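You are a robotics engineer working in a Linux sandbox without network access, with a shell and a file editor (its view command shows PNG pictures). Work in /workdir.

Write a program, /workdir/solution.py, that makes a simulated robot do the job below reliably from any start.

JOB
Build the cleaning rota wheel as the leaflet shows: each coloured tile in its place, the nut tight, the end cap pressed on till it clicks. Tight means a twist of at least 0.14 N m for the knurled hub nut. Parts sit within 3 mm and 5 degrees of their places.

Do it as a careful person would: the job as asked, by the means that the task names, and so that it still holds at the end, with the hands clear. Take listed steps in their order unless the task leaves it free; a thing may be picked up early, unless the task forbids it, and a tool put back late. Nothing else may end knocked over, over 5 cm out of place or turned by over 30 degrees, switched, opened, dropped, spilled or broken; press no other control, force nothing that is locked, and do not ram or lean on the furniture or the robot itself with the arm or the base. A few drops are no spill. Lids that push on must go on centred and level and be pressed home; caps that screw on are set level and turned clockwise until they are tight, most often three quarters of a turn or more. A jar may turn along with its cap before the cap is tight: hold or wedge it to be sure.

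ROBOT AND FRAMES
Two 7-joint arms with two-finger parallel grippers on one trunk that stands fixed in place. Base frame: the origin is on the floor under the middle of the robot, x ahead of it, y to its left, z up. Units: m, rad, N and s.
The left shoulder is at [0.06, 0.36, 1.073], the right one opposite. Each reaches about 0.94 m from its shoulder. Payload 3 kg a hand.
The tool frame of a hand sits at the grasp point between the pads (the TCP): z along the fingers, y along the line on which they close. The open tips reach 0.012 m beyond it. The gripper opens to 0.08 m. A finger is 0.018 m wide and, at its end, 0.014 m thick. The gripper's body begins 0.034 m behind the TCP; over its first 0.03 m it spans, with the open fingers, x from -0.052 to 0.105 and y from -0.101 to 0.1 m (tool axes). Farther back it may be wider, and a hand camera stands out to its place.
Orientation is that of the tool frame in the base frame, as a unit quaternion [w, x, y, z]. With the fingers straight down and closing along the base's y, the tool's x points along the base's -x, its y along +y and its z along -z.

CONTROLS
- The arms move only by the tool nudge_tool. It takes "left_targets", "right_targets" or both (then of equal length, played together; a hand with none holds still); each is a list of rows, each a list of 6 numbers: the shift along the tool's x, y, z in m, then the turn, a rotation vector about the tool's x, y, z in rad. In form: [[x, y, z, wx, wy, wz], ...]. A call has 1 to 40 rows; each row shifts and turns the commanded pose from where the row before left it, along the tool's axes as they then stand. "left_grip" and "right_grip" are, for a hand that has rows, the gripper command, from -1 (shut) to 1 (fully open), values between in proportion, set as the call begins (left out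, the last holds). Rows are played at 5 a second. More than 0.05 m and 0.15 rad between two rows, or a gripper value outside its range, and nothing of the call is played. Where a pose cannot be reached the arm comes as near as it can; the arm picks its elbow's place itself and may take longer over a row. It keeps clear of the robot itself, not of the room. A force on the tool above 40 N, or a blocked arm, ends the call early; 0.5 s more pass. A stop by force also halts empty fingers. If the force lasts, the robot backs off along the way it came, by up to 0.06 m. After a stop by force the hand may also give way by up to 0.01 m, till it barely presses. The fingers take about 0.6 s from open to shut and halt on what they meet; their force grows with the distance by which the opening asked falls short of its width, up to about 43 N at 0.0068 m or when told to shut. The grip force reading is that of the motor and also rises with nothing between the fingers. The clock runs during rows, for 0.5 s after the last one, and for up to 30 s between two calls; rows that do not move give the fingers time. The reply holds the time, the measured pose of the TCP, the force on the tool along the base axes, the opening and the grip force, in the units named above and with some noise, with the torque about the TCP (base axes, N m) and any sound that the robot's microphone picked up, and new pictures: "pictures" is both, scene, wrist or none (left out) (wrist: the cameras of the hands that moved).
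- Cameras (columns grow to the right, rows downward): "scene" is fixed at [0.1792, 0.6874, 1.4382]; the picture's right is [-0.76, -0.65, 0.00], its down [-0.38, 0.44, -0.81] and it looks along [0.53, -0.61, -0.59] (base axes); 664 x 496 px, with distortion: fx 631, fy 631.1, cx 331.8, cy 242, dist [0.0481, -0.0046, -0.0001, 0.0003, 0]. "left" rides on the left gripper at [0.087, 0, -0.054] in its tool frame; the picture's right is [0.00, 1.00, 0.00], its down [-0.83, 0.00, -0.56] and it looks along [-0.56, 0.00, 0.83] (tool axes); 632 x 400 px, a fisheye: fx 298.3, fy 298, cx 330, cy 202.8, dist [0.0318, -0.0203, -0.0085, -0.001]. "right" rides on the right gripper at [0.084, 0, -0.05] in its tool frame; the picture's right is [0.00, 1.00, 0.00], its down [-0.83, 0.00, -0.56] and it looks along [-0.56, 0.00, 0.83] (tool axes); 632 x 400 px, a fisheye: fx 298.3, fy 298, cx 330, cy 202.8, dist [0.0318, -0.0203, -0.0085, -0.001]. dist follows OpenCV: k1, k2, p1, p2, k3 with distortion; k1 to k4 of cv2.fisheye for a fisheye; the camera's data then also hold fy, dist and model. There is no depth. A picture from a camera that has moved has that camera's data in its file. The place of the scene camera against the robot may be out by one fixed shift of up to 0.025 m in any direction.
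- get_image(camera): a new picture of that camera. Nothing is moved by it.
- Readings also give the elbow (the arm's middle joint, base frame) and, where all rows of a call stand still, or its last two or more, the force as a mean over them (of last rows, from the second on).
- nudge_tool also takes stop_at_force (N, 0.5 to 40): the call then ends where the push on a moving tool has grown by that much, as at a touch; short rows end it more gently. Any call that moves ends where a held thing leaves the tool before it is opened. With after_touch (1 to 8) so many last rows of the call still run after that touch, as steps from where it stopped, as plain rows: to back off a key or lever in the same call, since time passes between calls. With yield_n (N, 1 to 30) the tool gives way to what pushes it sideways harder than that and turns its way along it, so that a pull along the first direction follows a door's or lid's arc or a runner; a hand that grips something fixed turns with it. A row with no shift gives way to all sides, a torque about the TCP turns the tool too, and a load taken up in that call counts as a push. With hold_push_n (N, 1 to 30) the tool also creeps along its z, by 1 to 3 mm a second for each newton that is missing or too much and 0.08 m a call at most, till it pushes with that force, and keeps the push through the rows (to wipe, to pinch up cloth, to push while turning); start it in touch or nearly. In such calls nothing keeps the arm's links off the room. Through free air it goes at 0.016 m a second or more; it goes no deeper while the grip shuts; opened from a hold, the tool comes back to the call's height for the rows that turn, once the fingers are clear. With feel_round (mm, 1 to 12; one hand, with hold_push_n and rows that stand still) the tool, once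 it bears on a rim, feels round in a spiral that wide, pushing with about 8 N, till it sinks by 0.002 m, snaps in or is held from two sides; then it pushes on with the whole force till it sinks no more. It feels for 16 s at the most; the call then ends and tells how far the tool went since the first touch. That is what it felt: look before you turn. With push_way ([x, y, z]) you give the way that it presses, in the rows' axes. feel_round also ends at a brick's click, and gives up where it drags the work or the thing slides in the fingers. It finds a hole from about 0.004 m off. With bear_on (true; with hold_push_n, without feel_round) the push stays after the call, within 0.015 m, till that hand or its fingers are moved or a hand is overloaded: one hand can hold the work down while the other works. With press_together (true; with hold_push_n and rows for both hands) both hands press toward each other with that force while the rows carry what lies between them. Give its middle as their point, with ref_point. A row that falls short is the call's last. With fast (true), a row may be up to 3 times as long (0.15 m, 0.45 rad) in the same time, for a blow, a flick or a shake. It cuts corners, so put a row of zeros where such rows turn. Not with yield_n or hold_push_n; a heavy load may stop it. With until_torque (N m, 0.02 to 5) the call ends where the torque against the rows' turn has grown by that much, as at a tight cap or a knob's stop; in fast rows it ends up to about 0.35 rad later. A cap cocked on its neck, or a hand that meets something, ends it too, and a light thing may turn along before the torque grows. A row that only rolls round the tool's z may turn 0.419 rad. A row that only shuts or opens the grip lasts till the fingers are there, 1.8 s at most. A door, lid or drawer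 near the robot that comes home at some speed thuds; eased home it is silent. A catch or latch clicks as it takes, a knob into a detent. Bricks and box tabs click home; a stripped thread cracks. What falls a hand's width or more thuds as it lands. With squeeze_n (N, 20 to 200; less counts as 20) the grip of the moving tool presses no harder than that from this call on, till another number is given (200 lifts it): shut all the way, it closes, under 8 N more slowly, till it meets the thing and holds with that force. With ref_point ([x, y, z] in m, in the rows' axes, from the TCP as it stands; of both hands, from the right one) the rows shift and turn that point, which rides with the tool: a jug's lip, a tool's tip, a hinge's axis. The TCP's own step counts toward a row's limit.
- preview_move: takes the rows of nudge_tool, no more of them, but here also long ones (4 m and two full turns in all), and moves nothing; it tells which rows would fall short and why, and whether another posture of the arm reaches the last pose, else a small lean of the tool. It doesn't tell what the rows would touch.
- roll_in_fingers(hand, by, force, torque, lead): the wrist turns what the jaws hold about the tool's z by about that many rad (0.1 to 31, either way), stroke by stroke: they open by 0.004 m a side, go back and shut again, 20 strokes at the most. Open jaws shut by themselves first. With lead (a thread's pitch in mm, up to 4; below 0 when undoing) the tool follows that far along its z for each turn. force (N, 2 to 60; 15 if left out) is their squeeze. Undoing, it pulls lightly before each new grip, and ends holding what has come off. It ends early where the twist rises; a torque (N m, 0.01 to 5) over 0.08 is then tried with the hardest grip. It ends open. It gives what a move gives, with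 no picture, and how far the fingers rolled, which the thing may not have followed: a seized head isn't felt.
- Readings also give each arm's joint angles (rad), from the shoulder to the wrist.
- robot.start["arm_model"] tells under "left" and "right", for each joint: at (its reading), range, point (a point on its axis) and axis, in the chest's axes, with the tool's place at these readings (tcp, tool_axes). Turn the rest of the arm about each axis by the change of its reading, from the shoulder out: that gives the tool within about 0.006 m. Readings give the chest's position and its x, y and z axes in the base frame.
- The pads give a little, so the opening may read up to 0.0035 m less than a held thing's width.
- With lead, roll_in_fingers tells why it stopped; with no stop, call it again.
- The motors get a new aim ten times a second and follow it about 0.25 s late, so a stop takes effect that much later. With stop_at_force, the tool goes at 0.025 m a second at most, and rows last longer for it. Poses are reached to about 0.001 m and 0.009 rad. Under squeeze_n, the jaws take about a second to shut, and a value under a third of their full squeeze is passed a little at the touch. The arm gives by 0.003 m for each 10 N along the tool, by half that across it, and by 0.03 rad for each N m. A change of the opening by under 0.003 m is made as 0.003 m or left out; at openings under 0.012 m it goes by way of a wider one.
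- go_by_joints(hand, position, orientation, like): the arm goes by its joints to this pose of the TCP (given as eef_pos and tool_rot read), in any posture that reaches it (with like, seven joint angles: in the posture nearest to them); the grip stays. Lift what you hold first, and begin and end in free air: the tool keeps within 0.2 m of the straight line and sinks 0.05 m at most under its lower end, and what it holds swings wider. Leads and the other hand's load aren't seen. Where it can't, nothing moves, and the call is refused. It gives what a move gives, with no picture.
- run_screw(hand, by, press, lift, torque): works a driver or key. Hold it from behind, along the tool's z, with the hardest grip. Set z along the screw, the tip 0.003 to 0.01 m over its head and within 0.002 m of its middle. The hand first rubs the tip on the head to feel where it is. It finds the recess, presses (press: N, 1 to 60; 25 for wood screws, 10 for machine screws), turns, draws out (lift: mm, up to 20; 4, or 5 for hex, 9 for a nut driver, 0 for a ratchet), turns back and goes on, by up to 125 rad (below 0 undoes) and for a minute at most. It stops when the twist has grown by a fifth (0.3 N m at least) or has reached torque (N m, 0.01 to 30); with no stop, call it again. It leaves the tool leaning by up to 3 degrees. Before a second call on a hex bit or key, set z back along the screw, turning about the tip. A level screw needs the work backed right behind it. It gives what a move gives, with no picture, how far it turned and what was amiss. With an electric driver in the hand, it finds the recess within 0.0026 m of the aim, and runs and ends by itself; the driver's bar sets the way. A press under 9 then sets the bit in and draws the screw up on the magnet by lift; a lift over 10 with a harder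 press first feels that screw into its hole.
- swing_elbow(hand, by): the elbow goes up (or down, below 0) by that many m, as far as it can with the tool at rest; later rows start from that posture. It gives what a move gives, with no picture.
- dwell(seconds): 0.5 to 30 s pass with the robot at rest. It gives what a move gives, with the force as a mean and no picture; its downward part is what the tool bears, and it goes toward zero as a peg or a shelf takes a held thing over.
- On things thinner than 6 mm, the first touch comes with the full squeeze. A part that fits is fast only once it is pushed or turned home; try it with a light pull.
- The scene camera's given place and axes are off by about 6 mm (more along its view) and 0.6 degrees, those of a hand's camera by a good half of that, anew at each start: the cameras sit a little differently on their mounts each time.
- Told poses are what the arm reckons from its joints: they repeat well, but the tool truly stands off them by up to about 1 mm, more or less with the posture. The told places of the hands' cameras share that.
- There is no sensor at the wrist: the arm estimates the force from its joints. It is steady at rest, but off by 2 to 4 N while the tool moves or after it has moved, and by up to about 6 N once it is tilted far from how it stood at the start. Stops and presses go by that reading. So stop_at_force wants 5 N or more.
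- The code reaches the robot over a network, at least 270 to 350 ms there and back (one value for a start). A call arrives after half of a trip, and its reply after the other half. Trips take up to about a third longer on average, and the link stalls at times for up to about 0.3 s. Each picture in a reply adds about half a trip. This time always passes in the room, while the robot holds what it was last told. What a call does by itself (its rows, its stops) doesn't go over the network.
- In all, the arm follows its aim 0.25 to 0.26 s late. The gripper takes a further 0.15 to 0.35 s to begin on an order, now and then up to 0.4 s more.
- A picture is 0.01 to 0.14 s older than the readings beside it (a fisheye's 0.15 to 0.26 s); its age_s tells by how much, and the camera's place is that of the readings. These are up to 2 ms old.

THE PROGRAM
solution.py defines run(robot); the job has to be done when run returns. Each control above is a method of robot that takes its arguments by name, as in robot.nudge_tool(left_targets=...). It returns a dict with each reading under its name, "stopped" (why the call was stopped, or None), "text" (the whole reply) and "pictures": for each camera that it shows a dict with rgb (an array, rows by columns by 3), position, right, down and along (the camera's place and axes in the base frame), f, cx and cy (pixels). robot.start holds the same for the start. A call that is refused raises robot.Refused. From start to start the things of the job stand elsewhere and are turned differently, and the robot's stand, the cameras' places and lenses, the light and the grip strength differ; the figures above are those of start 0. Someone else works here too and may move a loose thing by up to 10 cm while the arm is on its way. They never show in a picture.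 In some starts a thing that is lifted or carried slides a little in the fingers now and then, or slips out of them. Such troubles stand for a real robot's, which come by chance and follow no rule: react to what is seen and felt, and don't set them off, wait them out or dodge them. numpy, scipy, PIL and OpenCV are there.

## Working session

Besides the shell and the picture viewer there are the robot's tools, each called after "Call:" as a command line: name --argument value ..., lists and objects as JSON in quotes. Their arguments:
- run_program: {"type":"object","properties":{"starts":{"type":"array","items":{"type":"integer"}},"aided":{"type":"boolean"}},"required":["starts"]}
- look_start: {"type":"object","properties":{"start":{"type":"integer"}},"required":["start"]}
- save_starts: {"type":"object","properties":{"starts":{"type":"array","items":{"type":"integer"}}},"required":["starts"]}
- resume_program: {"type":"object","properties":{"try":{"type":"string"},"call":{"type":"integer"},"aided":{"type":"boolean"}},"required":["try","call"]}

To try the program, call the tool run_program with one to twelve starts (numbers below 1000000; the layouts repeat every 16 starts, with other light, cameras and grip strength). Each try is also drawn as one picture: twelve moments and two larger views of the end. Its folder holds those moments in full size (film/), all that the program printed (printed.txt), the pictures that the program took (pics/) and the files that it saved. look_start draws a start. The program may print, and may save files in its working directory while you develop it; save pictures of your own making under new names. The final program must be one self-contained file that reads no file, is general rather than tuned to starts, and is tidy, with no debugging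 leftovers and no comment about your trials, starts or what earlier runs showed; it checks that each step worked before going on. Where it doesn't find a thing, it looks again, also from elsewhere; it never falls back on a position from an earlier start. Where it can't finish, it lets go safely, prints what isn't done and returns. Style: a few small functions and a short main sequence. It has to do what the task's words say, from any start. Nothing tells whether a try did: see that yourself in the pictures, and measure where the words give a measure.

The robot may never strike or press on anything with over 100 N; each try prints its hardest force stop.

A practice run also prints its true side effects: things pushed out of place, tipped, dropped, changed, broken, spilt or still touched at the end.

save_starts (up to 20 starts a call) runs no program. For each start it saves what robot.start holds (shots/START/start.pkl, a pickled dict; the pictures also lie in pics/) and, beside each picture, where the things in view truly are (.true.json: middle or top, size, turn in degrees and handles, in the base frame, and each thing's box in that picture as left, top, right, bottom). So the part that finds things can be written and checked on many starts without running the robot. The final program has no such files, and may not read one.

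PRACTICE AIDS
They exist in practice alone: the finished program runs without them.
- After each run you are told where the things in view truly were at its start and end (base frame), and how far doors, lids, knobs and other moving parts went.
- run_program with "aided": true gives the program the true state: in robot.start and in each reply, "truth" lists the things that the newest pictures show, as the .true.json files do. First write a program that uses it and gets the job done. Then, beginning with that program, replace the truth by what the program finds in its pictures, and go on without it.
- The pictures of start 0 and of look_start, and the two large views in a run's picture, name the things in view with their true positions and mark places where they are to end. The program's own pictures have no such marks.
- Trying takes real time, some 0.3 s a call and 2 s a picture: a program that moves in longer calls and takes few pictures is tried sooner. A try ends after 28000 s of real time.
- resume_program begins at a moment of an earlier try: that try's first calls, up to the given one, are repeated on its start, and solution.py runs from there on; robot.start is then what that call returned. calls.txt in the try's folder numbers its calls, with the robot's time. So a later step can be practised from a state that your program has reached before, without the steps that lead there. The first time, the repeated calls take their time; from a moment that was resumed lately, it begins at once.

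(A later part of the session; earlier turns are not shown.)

View /workdir/pics/m_scene0.png

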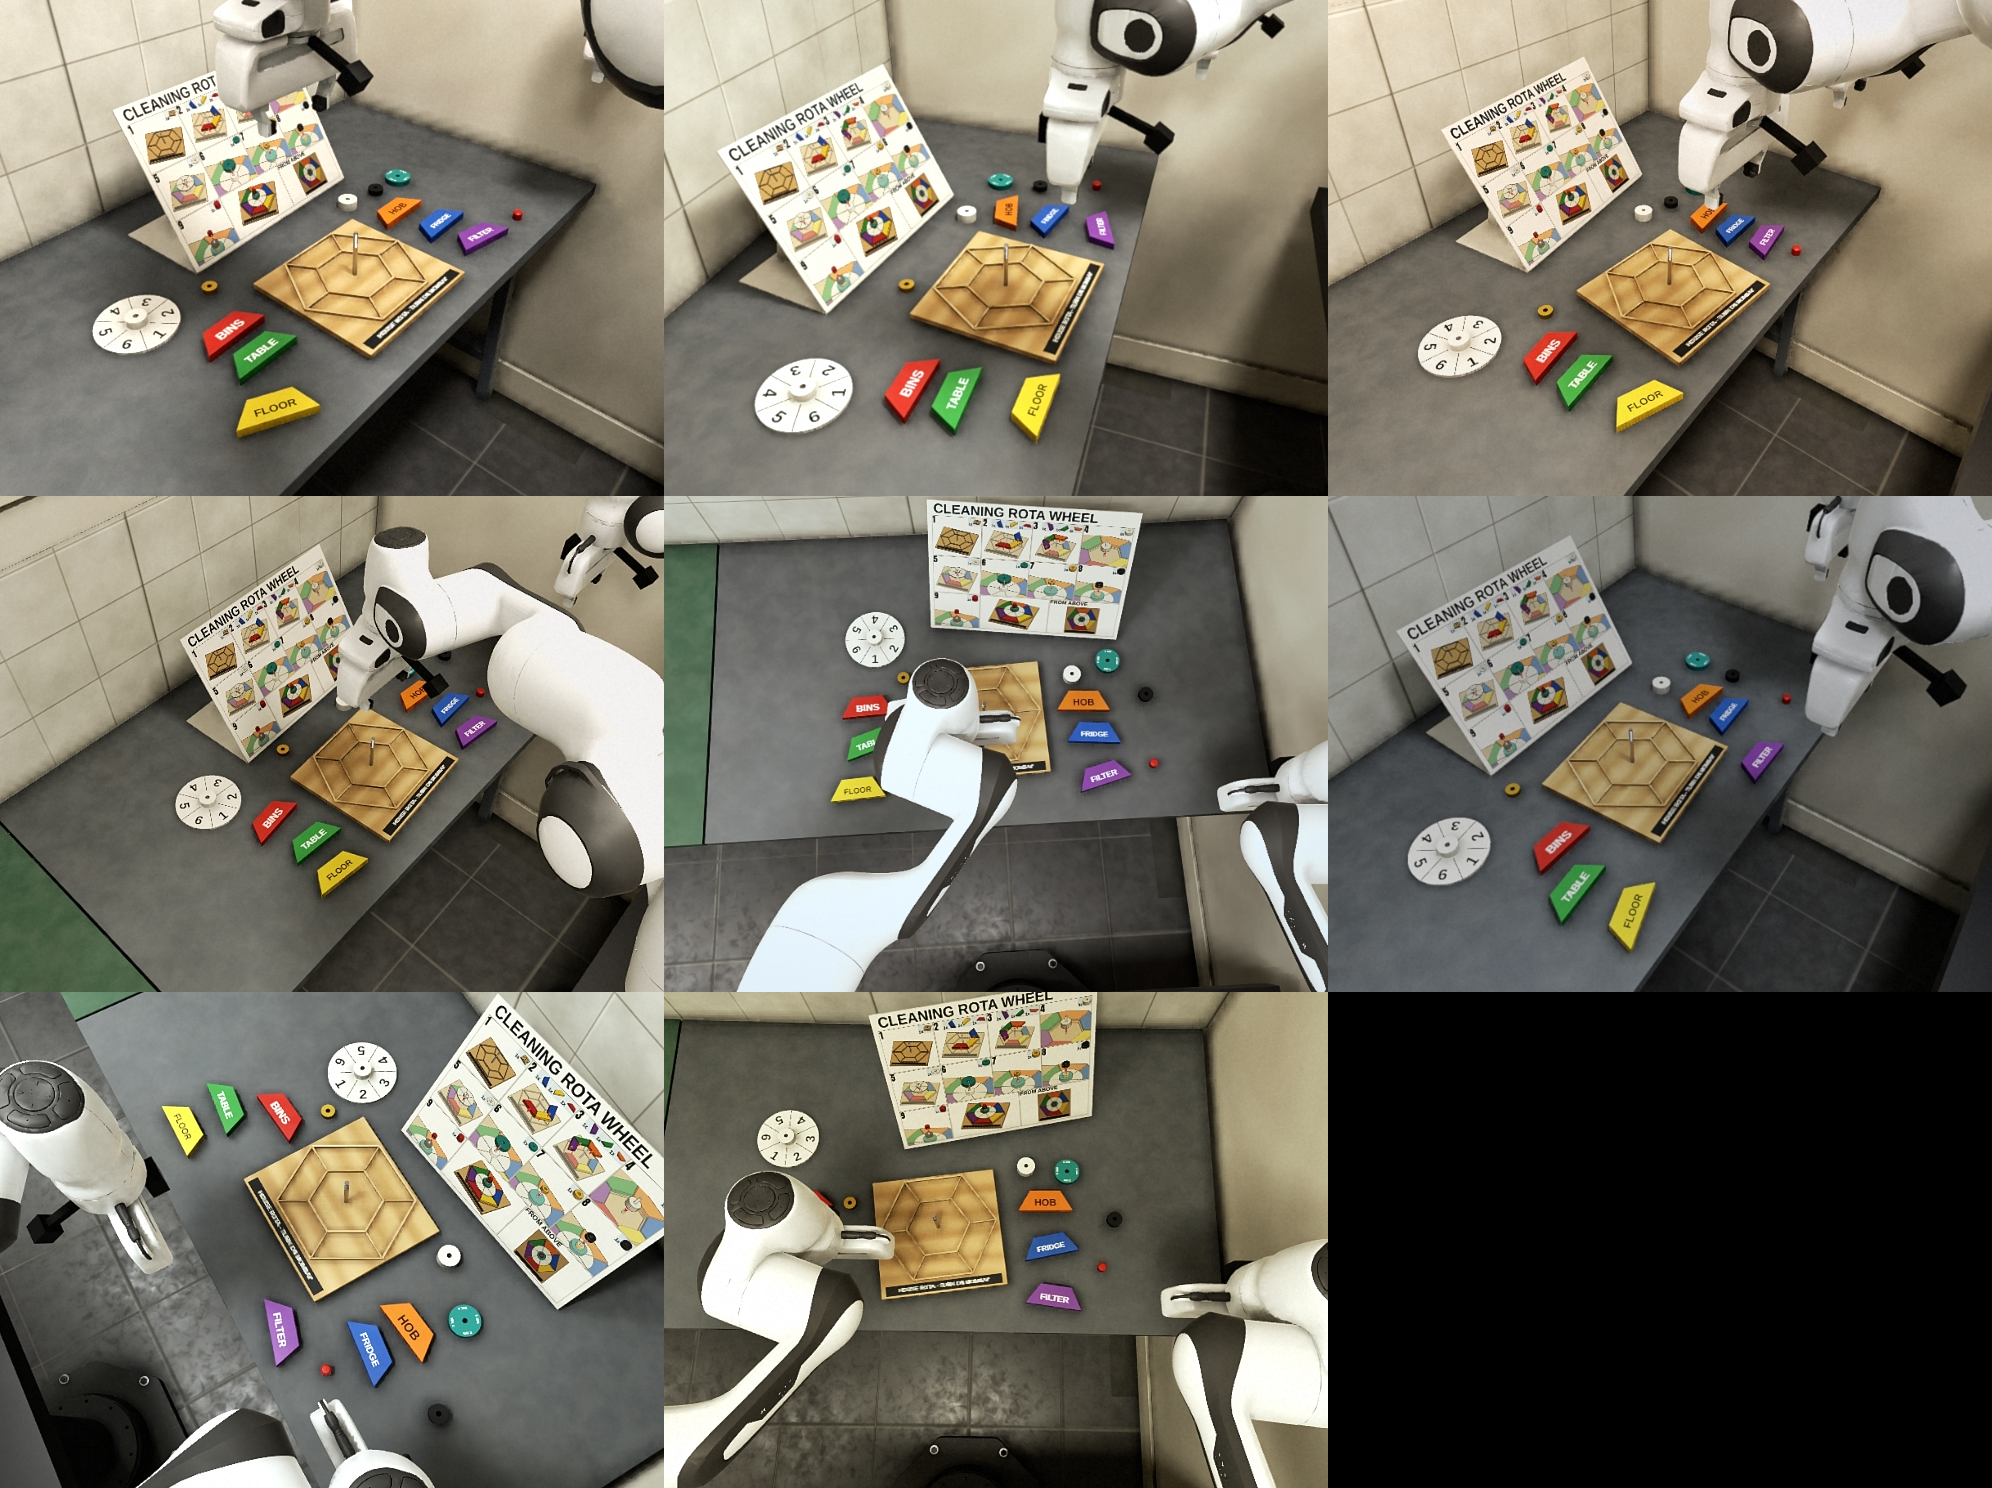

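View /workdir/pics/m_scene1.png

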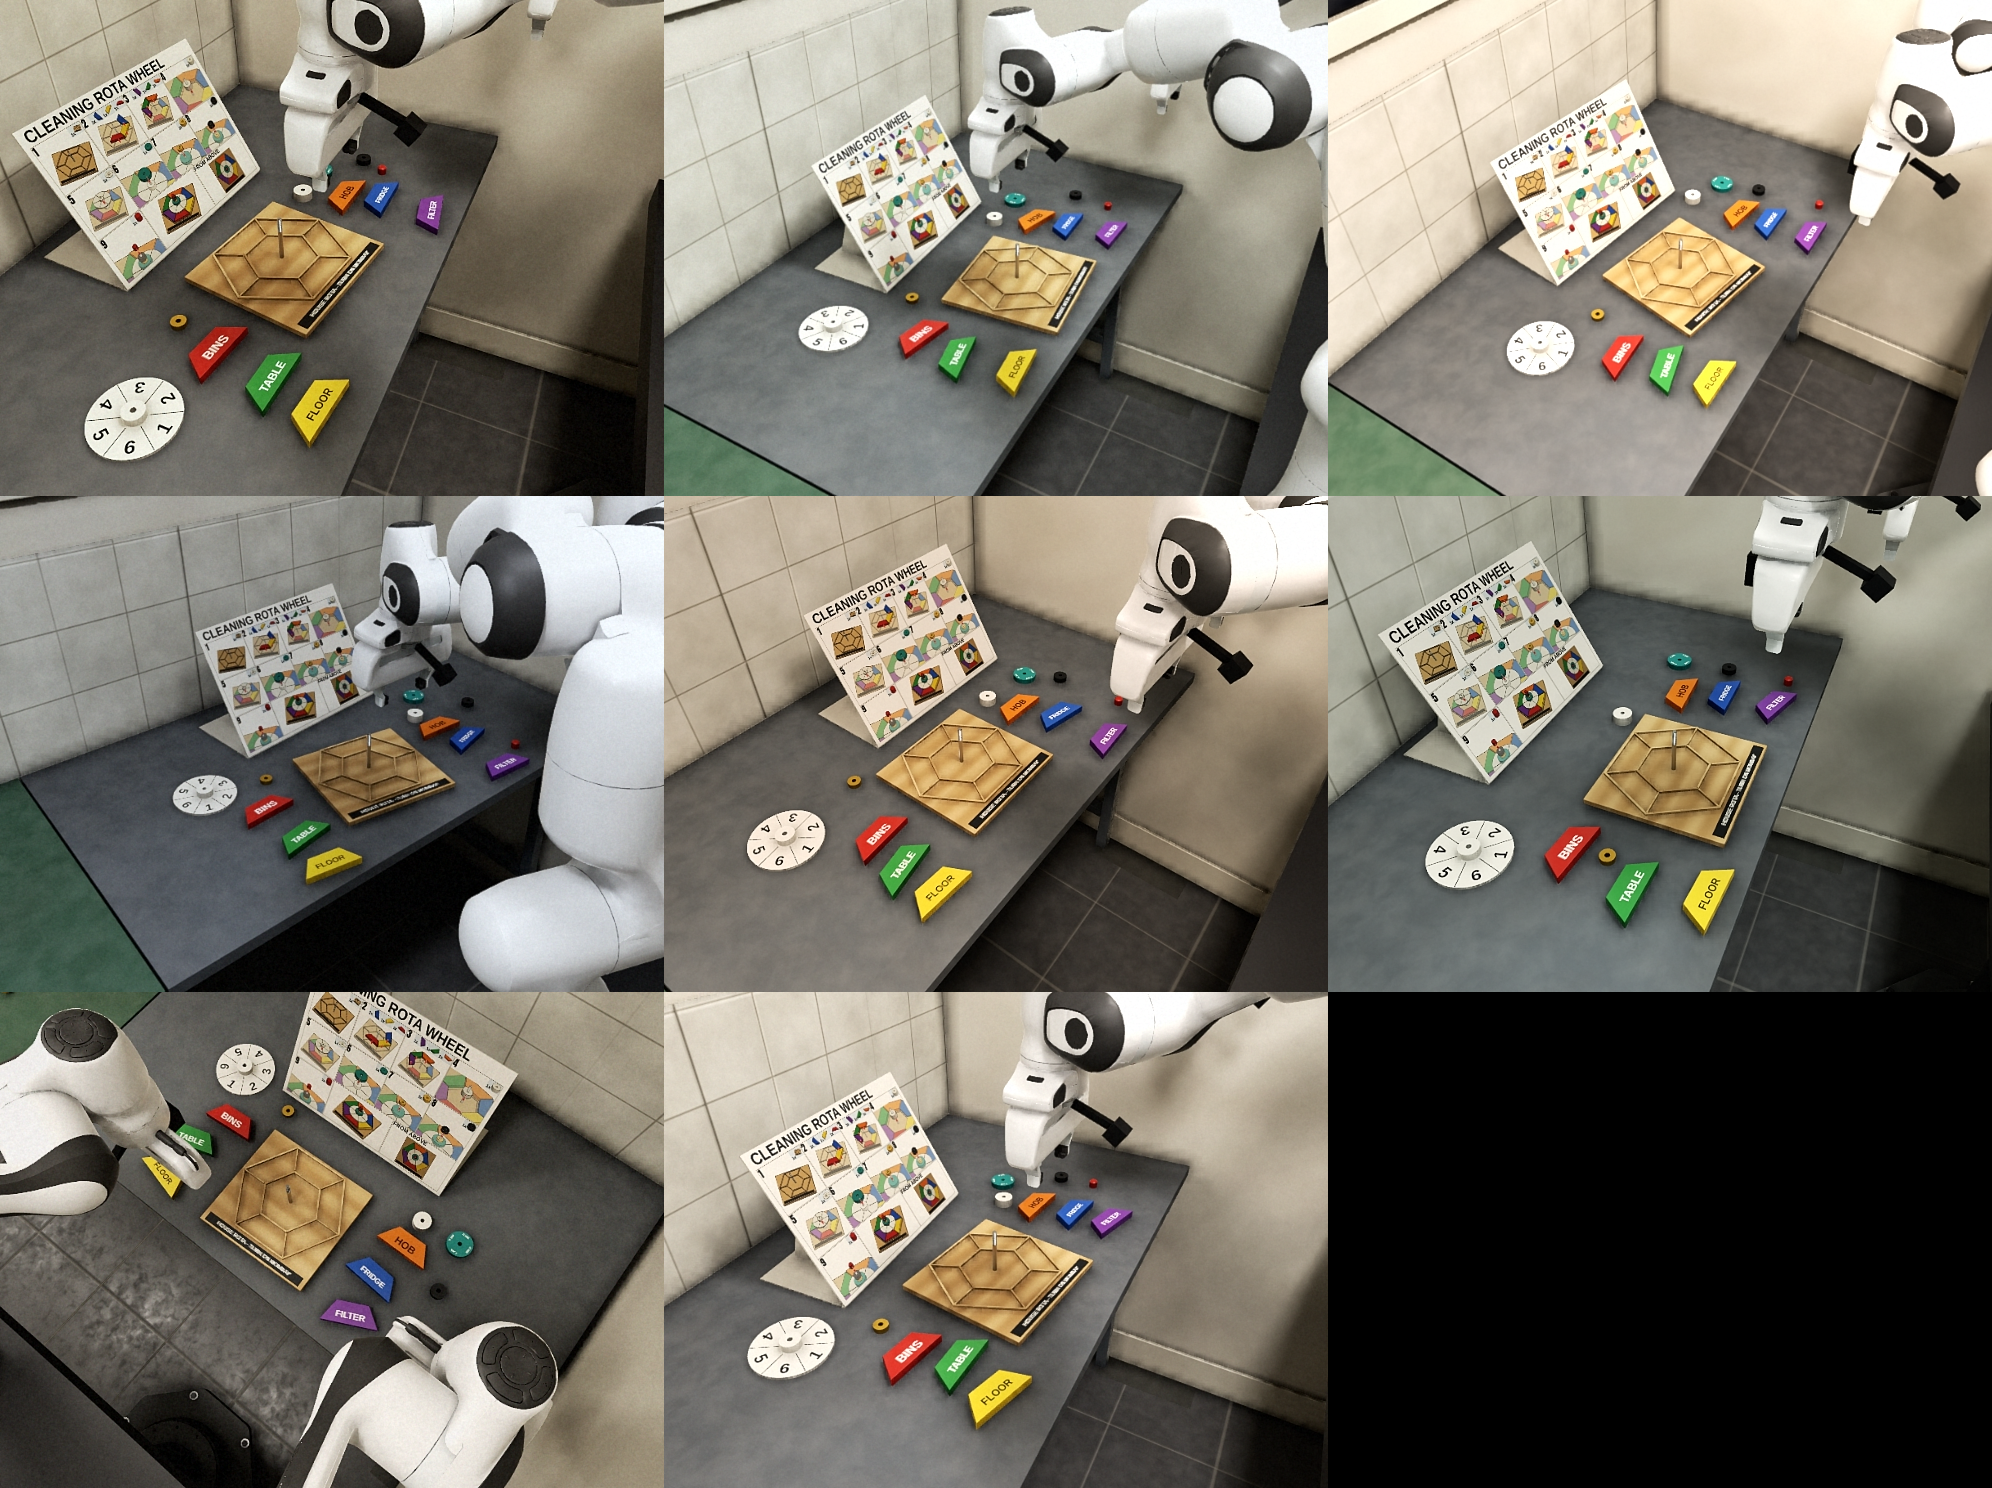

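```bash
mkdir -p /workdir/dev; cd /workdir; cat > dev/base.py <<'EOF'
import numpy as np, cv2, pickle
from scipy.spatial.transform import Rotation as Rot

def qR(q): return Rot.from_quat([q[1],q[2],q[3],q[0]]).as_matrix()
def down(yaw=0., pitch=0.):
    return Rot.from_euler('z',yaw).as_matrix()@Rot.from_euler('y',-pitch).as_matrix()@np.diag([-1.,1,-1])
class Arm:
    def __init__(s, robot, side):
        s.robot, s.side = robot, side
        s.take(robot.start)
    def take(s, r):
        s.r=r; s.p=np.array(r[s.side+'_eef_pos']); s.R=qR(r[s.side+'_tool_rot'])
    def rows(s, p, R, step=0.045, turn=0.14):
        rv=Rot.from_matrix(s.R.T@R).as_rotvec(); d=np.asarray(p)-s.p
        n=max(1,int(np.ceil(max(np.linalg.norm(d)/step,np.linalg.norm(rv)/turn))))
        out=[]
        for i in range(n):
            Ri=s.R@Rot.from_rotvec(rv*i/n).as_matrix()
            out.append([float(v) for v in np.r_[Ri.T@d/n, rv/n]])
        return out
    def move(s,p,R=None,grip=None,step=0.045,pad=0,**kw):
        R=s.R if R is None else R
        kw[s.side+'_targets']=s.rows(p,R,step)+[[0.]*6]*pad
        if grip is not None: kw[s.side+'_grip']=grip
        r=s.robot.nudge_tool(**kw); s.take(r)
        print(s.side,'t',r['t'],'err mm',np.round((s.p-p)*1e3,1),'deg',np.round(np.degrees(Rot.from_matrix(s.R@R.T).as_rotvec()),2),r['stopped'],'F',r[s.side+'_force'],'op',r[s.side+'_opening'])
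        return r
    def cam_at(s,c,R,**kw):
        return s.move(np.asarray(c)-R@np.array([0.086,0,-0.053]),R,**kw)
EOF
cat dev/base.py > solution.py; cat >> solution.py <<'EOF'
def run(robot):
    print(robot.start.get('truth'))
    L=Arm(robot,'left')
    R=down(0,np.radians(29))
    n=np.array([-0.89,0,0.45]); up=np.array([0.45,0,0.89]); o=np.array([0.925,0.02,0.74])
    r=L.cam_at(o+up*0.15+n*0.27,R,pad=2,pictures='both')
    print(r['text'])
    for v in (0.24,0.165,0.09):
        for y in (0.15,0.05,-0.05,-0.15):
            L.cam_at(o+up*v+n*0.145+[0,y,0],R,pad=2,pictures='wrist')
    L.move([0.7,0.04,1.0],down(),pad=2,pictures='wrist')
    L.move([0.72,0.04,0.92],down(),pad=2,pictures='wrist')
    L.move([0.72,0.04,0.88],down(),pad=2,pictures='wrist')
    L.move([0.69,0.04,0.865],down(),pad=2,pictures='wrist')
    L.move([0.69,0.2,0.9],down(),pad=2,pictures='wrist')
    L.move([0.884,0.345,0.83],down(),pad=2,pictures='wrist')
    L.move([0.862,0.217,0.80],down(),pad=2,pictures='wrist')
    L.move([0.7,0.3,0.9],down(),pad=2,pictures='wrist')
    R=Arm(robot,'right')
    R.move([0.7,-0.25,0.95],down(),pad=2,pictures='wrist')
    for p in [(0.837,-0.287),(0.839,-0.212),(0.853,-0.138),(0.674,-0.193),(0.572,-0.318)]:
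        R.move([p[0],p[1],0.79],down(),pad=2,pictures='wrist')
EOF
```

```text
(no output)
```

Call:
run_program --starts '[0]' --aided true

```text
start 0: the program ran to its end; ended at 52 s after 27 calls; force stops 0; side effects: none; picture: runs/003_start0/film.png
truly, at the start (base frame, m): rota base middle [0.681, 0.038, 0.79], turned -91.0 degrees; red chore tile middle [0.756, 0.269, 0.748], turned -89.0 degrees; yellow chore tile middle [0.597, 0.328, 0.748], turned -118.0 degrees; blue chore tile middle [0.674, -0.193, 0.748], turned -90.0 degrees; orange chore tile middle [0.762, -0.176, 0.748], turned -90.0 degrees; green chore tile middle [0.687, 0.269, 0.748], turned -91.0 degrees; purple chore tile middle [0.593, -0.204, 0.748], turned -102.0 degrees; spacer bush middle [0.853, -0.138, 0.749], turned -113.0 degrees; room number wheel middle [0.884, 0.345, 0.749], turned -83.0 degrees; week disc middle [0.837, -0.287, 0.746], turned -86.0 degrees; brass collar middle [0.862, 0.217, 0.745], turned -108.0 degrees; knurled hub nut middle [0.839, -0.212, 0.748], turned -88.0 degrees; end cap middle [0.572, -0.318, 0.748], turned -55.0 degrees
truly, at the end (base frame, m): rota base middle [0.681, 0.038, 0.79], turned -91.0 degrees; red chore tile middle [0.756, 0.269, 0.748], turned -89.0 degrees; yellow chore tile middle [0.597, 0.328, 0.748], turned -118.0 degrees; blue chore tile middle [0.674, -0.193, 0.748], turned -90.0 degrees; orange chore tile middle [0.762, -0.176, 0.748], turned -90.0 degrees; green chore tile middle [0.687, 0.269, 0.748], turned -91.0 degrees; purple chore tile middle [0.593, -0.204, 0.748], turned -102.0 degrees; spacer bush middle [0.853, -0.138, 0.749], turned -113.0 degrees; room number wheel middle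 [0.884, 0.345, 0.749], turned -83.0 degrees; week disc middle [0.837, -0.287, 0.746], turned -86.0 degrees; brass collar middle [0.862, 0.217, 0.745], turned -108.0 degrees; knurled hub nut middle [0.839, -0.212, 0.748], turned -88.0 degrees; end cap middle [0.572, -0.318, 0.748], turned -55.0 degrees; leaflet middle [1.015, -0.002, 0.873], turned -88.0 degrees
1.0731]
chest axes: [[1.0, -0.0001, 0.0], [0.0001, 1.0, 0.0], [0.0, 0.0, 1.0]]
left t 4.7 err mm [-106.1 -103.   -16.8] deg [0.11 0.04 0.03] None F [-2.7, -1.5, -1.5] op 0.08
left t 6.0 err mm [-105.5   -2.1  -17. ] deg [0.11 0.04 0.03] None F [-3.0, -1.1, -1.1] op 0.08
left t 7.4 err mm [-105.4   97.8  -16.7] deg [ 0.11 -0.07  0.03] None F [-3.0, -1.1, -1.1] op 0.08
left t 8.7 err mm [-105.6  196.3  -16.8] deg [ 0.   -0.07  0.  ] None F [-3.5, -0.3, -0.8] op 0.08
left t 10.1 err mm [-68.3 -94.3  46.2] deg [-0.03 -0.07  0.11] None F [-2.8, -1.0, -1.7] op 0.08
left t 11.4 err mm [-68.1   6.   45.2] deg [ 0.11 -0.07  0.03] None F [-3.0, -0.8, -1.0] op 0.08
left t 13.0 err mm [-68.4 105.   44.3] deg [ 0.11 -0.07  0.03] None F [-2.3, -0.9, -2.1] op 0.08
left t 14.4 err mm [-68.6 204.   44.2] deg [ 0.11 -0.07  0.03] None F [-2.0, -0.9, -1.5] op 0.08
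left t 16.5 err mm [ -8.4 -18.2  20.1] deg [-0.47  0.18 -0.  ] None F [-1.0, -0.4, -1.8] op 0.08
left t 17.7 err mm [-9.4 78.9 19.3] deg [-0.36  0.18  0.02] None F [-1.3, 0.3, -2.0] op 0.08
left t 19.0 err mm [ -9.6 177.2  19.3] deg [-0.47  0.04 -0.  ] None F [-1.1, 1.0, -1.7] op 0.08
left t 20.2 err mm [-10.9 272.4  19.1] deg [-0.47  0.04 -0.  ] None F [-3.0, -1.0, -1.2] op 0.08
left t 23.2 err mm [ 0.2  0.1 -0.2] deg [0.   0.   0.11] None F [-1.8, 0.0, -0.4] op 0.08
left t 25.1 err mm [-0.7  0.5  0. ] deg [0.   0.   0.11] None F [-0.9, -0.2, -1.1] op 0.08
left t 26.8 err mm [ 0.2 -0.5  0.1] deg [ 0.    0.   -0.46] None F [-1.2, -0.7, -1.6] op 0.08
left t 28.5 err mm [0.1 0.4 0.3] deg [0.   0.   0.11] None F [-0.3, 0.4, -0.9] op 0.08
left t 30.9 err mm [0.  0.2 0.2] deg [0.   0.   0.11] None F [-0.6, -0.8, -1.9] op 0.08
left t 33.5 err mm [-18.2 -12.5   5.5] deg [0.   0.11 0.11] None F [-1.2, -0.1, -0.3] op 0.08
left t 35.0 err mm [ 0.1 56.9 18.1] deg [ 0.34 -0.34 -0.34] None F [-0.8, 0.7, -1.2] op 0.08
left t 38.0 err mm [-0.5  0.5 -0.1] deg [-0.11  0.    0.23] None F [-0.5, -0.2, -0.2] op 0.08
right t 40.9 err mm [0.2 0.2 0. ] deg [ 0.    0.   -0.11] None F [0.7, -0.6, -1.8] op 0.08
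right t 43.4 err mm [-0.3 -0.4  0.5] deg [0. 0. 0.] None F [-0.6, -1.0, -1.7] op 0.08
right t 45.2 err mm [-0.7  0.1  0. ] deg [0. 0. 0.] None F [0.3, -1.3, -2.6] op 0.08
right t 46.8 err mm [ -9.2 -45.7  -0.4] deg [0. 0. 0.] None F [1.5, -0.5, -1.8] op 0.08
right t 49.7 err mm [-0.3 -0.3  0.4] deg [0. 0. 0.] None F [2.2, -0.7, -1.5] op 0.08
right t 52.0 err mm [ 0.4 -0.7 -0.3] deg [ 0.    0.   -0.11] None F [0.2, -1.1, -1.0] op 0.08
```

```bash
cd /workdir/runs/003_start0; ls . pics film; cut -c1-600 printed.txt | head -30; cat calls.txt | cut -c1-200 | head -8
```

```text
.:
calls.txt
film
film.png
pics
printed.txt
solution.py

film:
00_0s.png
01_3s.png
02_9s.png
03_14s.png
04_20s.png
05_27s.png
06_27s.png
07_34s.png
08_41s.png
09_47s.png
10_52s.png
11_52s.png

pics:
000_left.json
000_left.png
000_right.json
000_right.png
000_scene.json
000_scene.png
001_left.json
001_left.png
001_scene.json
001_scene.png
002_left.json
002_left.png
003_left.json
003_left.png
004_left.json
004_left.png
005_left.json
005_left.png
007_left.json
007_left.png
008_left.json
008_left.png
009_left.json
009_left.png
010_left.json
010_left.png
012_left.json
012_left.png
013_left.json
013_left.png
014_left.json
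014_left.png
015_left.json
015_left.png
017_left.json
017_left.png
018_left.json
018_left.png
019_left.json
019_left.png
021_left.json
021_left.png
022_left.json
022_left.png
023_left.json
023_left.png
025_left.json
025_left.png
026_left.json
026_left.png
027_right.json
027_right.png
029_right.json
029_right.png
030_right.json
030_right.png
031_right.json
031_right.png
033_right.json
033_right.png
034_right.json
034_right.png
[{'name': 'rota base', 'centre': [0.681, 0.038, 0.79], 'size': [0.26, 0.252, 0.101], 'yaw': -91.0, 'tilt': 0, 'foot_top_z': [0.74, 0.841]}, {'name': 'red chore tile', 'centre': [0.756, 0.269, 0.748], 'size': [0.115, 0.044, 0.016], 'yaw': -89.0, 'tilt': 0, 'foot_top_z': [0.74, 0.756]}, {'name': 'yellow chore tile', 'centre': [0.597, 0.328, 0.748], 'size': [0.115, 0.044, 0.016], 'yaw': -118.0, 'tilt': 0, 'foot_top_z': [0.74, 0.756]}, {'name': 'blue chore tile', 'centre': [0.674, -0.193, 0.748], 'size': [0.115, 0.044, 0.016], 'yaw': -90.0, 'tilt': 0, 'foot_top_z': [0.74, 0.756]}, {'name': 'orange
left t 2.5 err mm [-0.8 -0.2 -0.5] deg [0.11 0.04 0.03] None F [-3.0, -0.7, -1.0] op 0.08
t: 2.5
left_eef_pos: [0.8523, 0.0198, 0.9898]
left_tool_rot: [0.25, 0.0, 0.968, 0.001]
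left_force: [-3.0, -0.7, -1.0]
left_mean force: [-2.75, -0.59, -0.63]
left_ft_torque: [0.06, -0.21, 0.05]
left_opening: 0.08
left_grip_force: 0.0
left_joint angles: [0.433, 0.941, 0.0, 0.986, -0.298, 0.771, 0.602]
left_elbow: [0.3362, 0.232, 1.192]
right_eef_pos: [0.5053, -0.4216, 1.0308]
right_tool_rot: [0.0, 0.001, 1.0, 0.0]
right_force: [-0.2, -0.7, -1.7]
right_mean force: [-0.14, -0.14, -1.33]
right_ft_torque: [0.0, 0.01, 0.06]
right_opening: 0.08
right_grip_force: 0.0
right_joint angles: [-0.157, -0.244, 0.019, 2.452, 0.007, 0.934, -0.141]
right_elbow: [0.0639, -0.3589, 1.4001]
left joints allow a turn about the tool's z of: [4.363, -1.571]
chest position: [-0.0001, 0.0001, 1.0731]
chest axes: [[1.0, -0.0001, 0.0], [0.0001, 1.0, 0.0], [0.0, 0.0, 1.0]]
left t 4.7 err mm [-106.1 -103.   -16.8] deg [0.11 0.04 0.03] None F [-2.7, -1.5, -1.5] op 0.08
left t 6.0 err mm [-105.5   -2.1  -17. ] deg [0.11 0.04 0.03] None F [-3.0, -1.1, -1.1] op 0.08
left t 7.4 err mm [-105.4   97.8  -16.7] deg [ 0.11 -0.07  0.03] None F [-3.0, -1.1, -1.1] op 0.08
left t 8.7 err mm [-105.6  196.3  -16.8] deg [ 0.   -0.07  0.  ] None F [-3.5, -0.3, -0.8] op 0.08
left t 10.1 err mm [-68.3 -94.3  46.2] deg [-0.03 -0.07  0.11] None F [-2.8, -1.0, -1.7] op 0.08
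left t 11.4 err mm [-68.1   6.   45.2] deg [ 0.11 -0.07  0.03] None F [-3.0, -0.8, -1.0] op 0.08
1 2.5 s nudge_tool
2 4.7 s nudge_tool
3 6.0 s nudge_tool
4 7.4 s nudge_tool
5 8.7 s nudge_tool
6 10.1 s nudge_tool
7 11.4 s nudge_tool
8 13.0 s nudge_tool
```

```bash
cd /workdir; cat > dev/cam.py <<'EOF'
import numpy as np, cv2, json
def load(path):
    c=json.load(open(path+'.json')); c['rgb']=cv2.imread(path+'.png')[:,:,::-1].copy(); return c
def project(c,P):
    A=np.array([c['right'],c['down'],c['along']]); q=(np.asarray(P,float)-np.array(c['position']))@A.T
    k=c['dist']
    if c['model']=='fisheye':
        r=np.hypot(q[...,0],q[...,1])+1e-12; th=np.arctan2(r,q[...,2]); t2=th*th
        s=th*(1+t2*(k[0]+t2*(k[1]+t2*(k[2]+t2*k[3]))))/r
        x,y=q[...,0]*s,q[...,1]*s
    else:
        x,y=q[...,0]/q[...,2],q[...,1]/q[...,2]; r2=x*x+y*y; s=1+r2*(k[0]+r2*(k[1]+r2*k[4]))
        x,y=x*s+2*k[2]*x*y+k[3]*(r2+2*x*x), y*s+k[2]*(r2+2*y*y)+2*k[3]*x*y
    return np.stack([c['f']*x+c['cx'],c['fy']*y+c['cy']],-1)
def warp(c,o,u,v,w,h,res):
    i,j=np.meshgrid(np.arange(int(w/res))*res-w/2,np.arange(int(h/res))*res-h/2)
    P=np.asarray(o)+i[...,None]*np.asarray(u)+j[...,None]*np.asarray(v)
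    m=project(c,P).astype(np.float32)
    return cv2.remap(c['rgb'],m[...,0],m[...,1],cv2.INTER_CUBIC)
def top(c,o,w,res): return warp(c,o,[0,-1,0],[-1,0,0],w,w,res)
def save(p,im): cv2.imwrite(p,im[:,:,::-1])
EOF
python3 -c "
import sys; sys.path.insert(0,'dev')
from cam import *
up=np.array([0.45,0,0.89]); o=np.array([0.925,0.0,0.74])+up*0.15
for n in (1,13):
    c=load(f'runs/003_start0/pics/{n:03d}_left'); print(c['position'])
    save(f'pics/leaf{n}.png',warp(c,o,[0,-1,0],-up,0.46,0.34,0.0003))
"
```

```text
[0.7513, 0.0197, 0.9948]
[0.8268, 0.149, 0.905]
```

View /workdir/pics/leaf13.png

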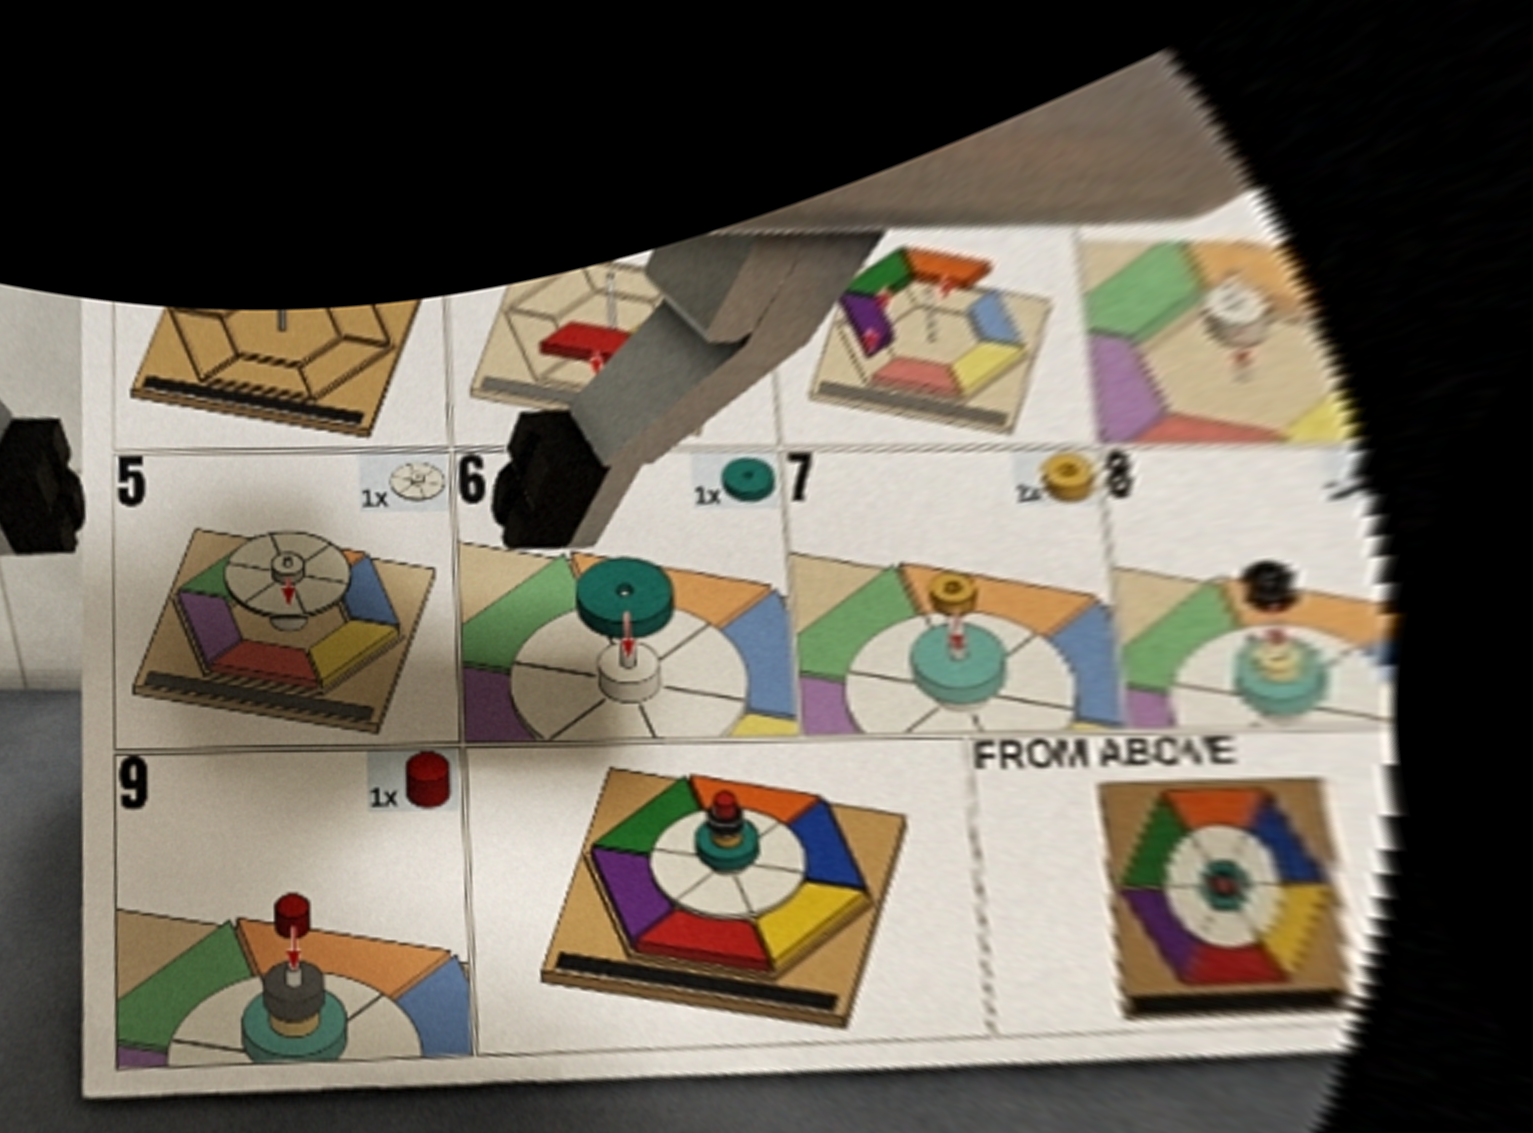

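```bash
cd /workdir; python3 -c "
import sys; sys.path.insert(0,'dev')
from cam import *
up=np.array([0.45,0,0.89]); o=np.array([0.925,0.0,0.74])+up*0.215
c=load(f'runs/003_start0/pics/001_left')
save(f'pics/leaf1.png',warp(c,o,[0,-1,0],-up,0.46,0.18,0.0003))
ims=[load(f'runs/003_start0/pics/{n}')['rgb'] for n in ['017_left','018_left','021_left','023_left','025_left','026_left']]
save('pics/a.png',np.vstack([np.hstack(ims[i:i+2]) for i in (0,2,4)]))
ims=[load(f'runs/003_start0/pics/{n}')['rgb'] for n in ['027_right','029_right','030_right','031_right','033_right','034_right']]
save('pics/b.png',np.vstack([np.hstack(ims[i:i+2]) for i in (0,2,4)]))
"
```

```text
(no output)
```

View /workdir/pics/leaf1.png

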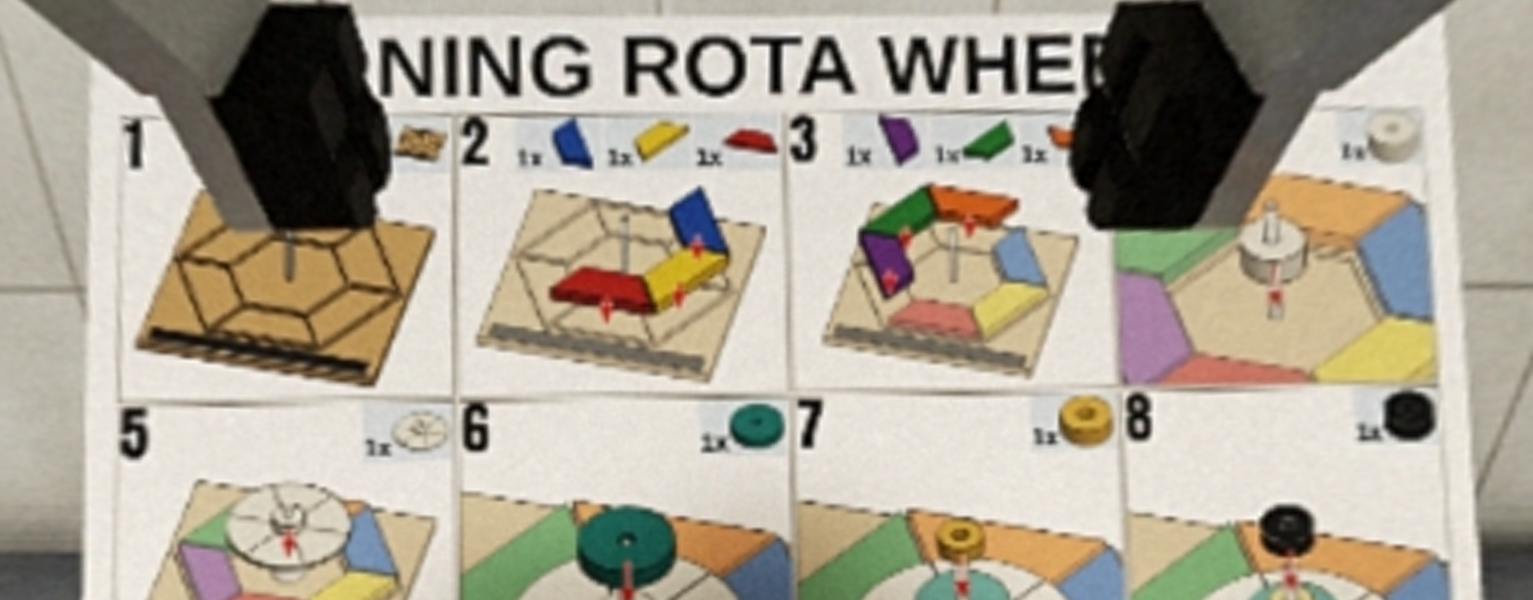

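View /workdir/pics/a.png

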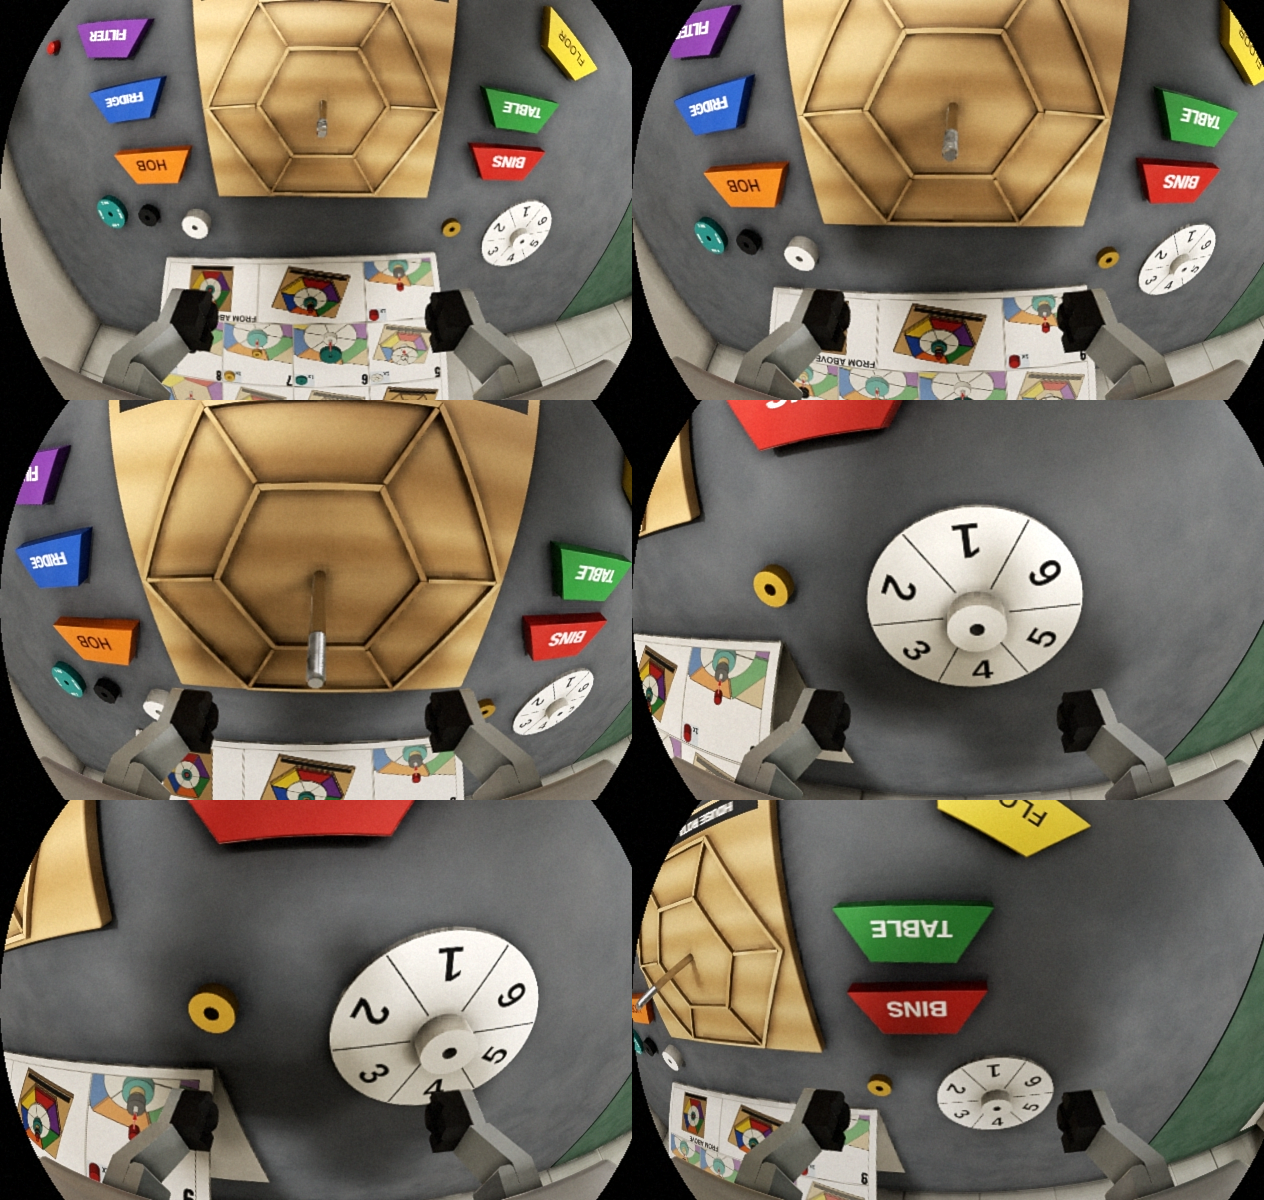

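View /workdir/pics/b.png

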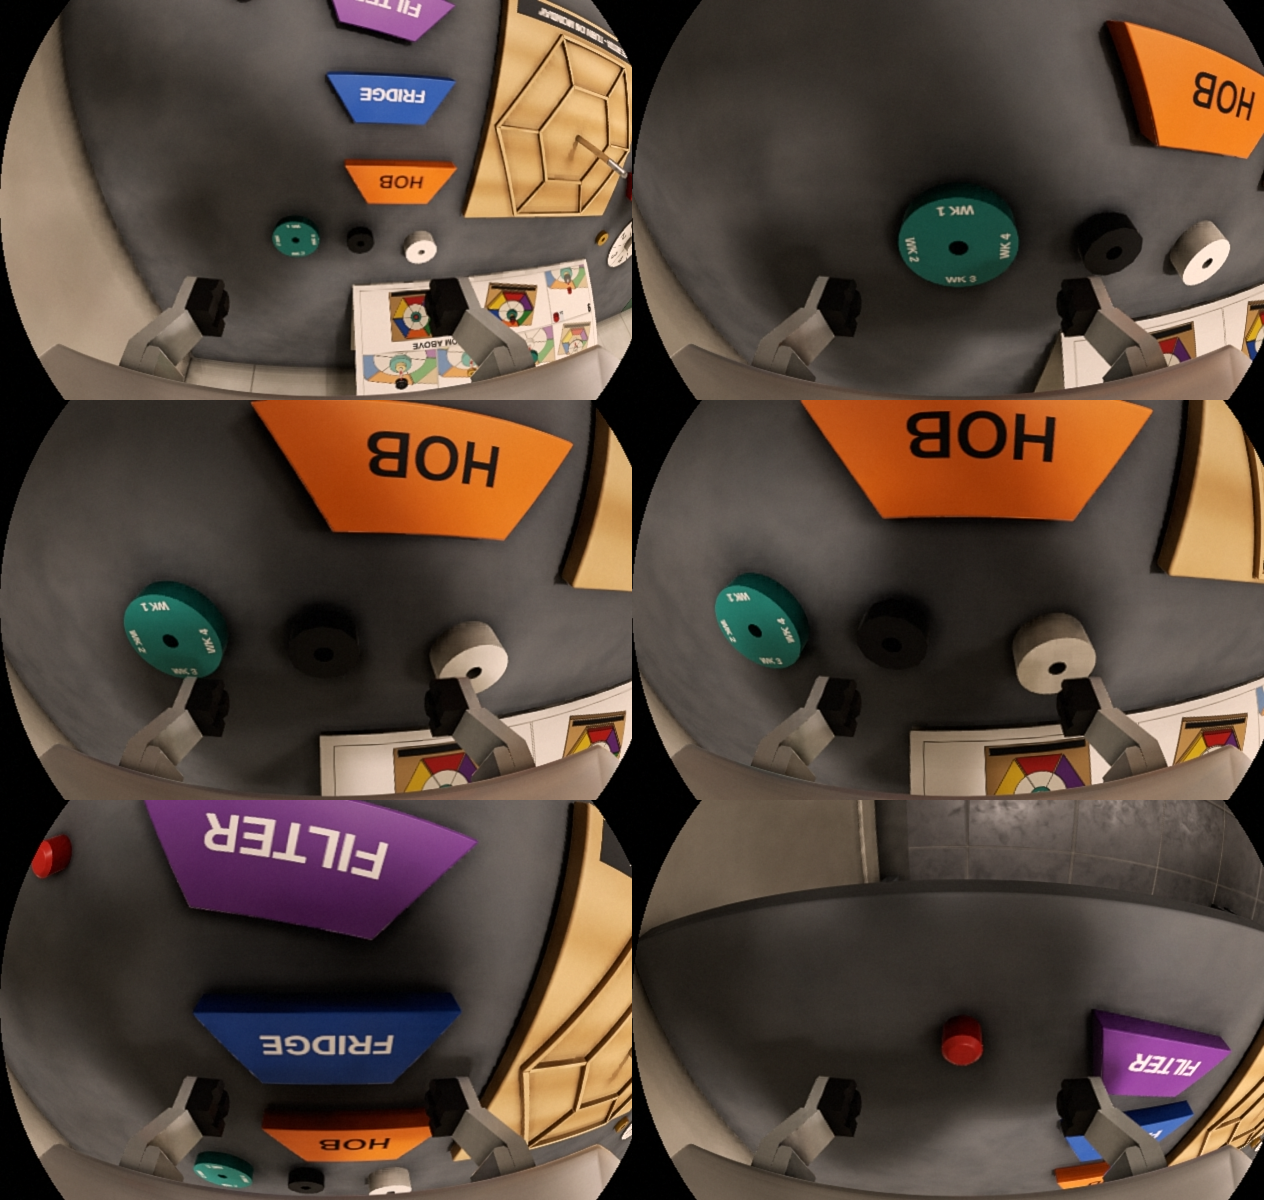

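```bash
cd /workdir; cat dev/base.py > solution.py; cat >> solution.py <<'EOF'
import time
def run(robot):
    L=Arm(robot,'left'); R=Arm(robot,'right')
    t=time.time()
    r=robot.preview_move(left_targets=[[-0.3,0,0.2,0,0,0],[0,0,0,0,0,3.0],[0,0.1,0,0,0,0]])
    print(time.time()-t, r)
    r=robot.preview_move(left_targets=[[0,0,0.1,0,0,0],[0,0,0,0,0,3.0],[0,0.1,0,0,0,0]])
    print(time.time()-t, r['text'])
    r=robot.preview_move(left_targets=[[0,0,0.1,0,0,0],[0,0,0,0,0,-3.0],[0,0.1,0,0,0,0]])
    print(time.time()-t, r['text'])
    L.move([0.55,0.12,1.0],down(0),pad=2)
    # right camera looks level along +y
    Rr=down(np.pi/2,np.radians(56))
    R.cam_at([0.55,-0.16,1.04],Rr,pad=3,pictures='both')
    print(R.r['text'])
    for yaw in (np.pi/2,0.0,-np.pi/2,-np.pi):
        L.move([0.55,0.12,1.0],down(yaw*0.999),pad=3)
        robot.get_image(camera='right')
        print(L.r['left_joint angles'])
    r=robot.get_image(camera='scene'); print({k:v for k,v in r.items() if k not in('pictures','truth')})
    L.move([0.55,0.12,1.0],down(-np.pi/2),pad=3,grip=-1,pictures='wrist')
    robot.get_image(camera='right')
    L.move([0.55,0.12,1.0],down(-np.pi/2),pad=6,grip=0,pictures='wrist')
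    r=robot.go_by_joints(hand='left',position=[0.6,0.3,1.0],orientation=[0,0,1,0]); print(r['text'])
EOF
```

```text
(no output)
```

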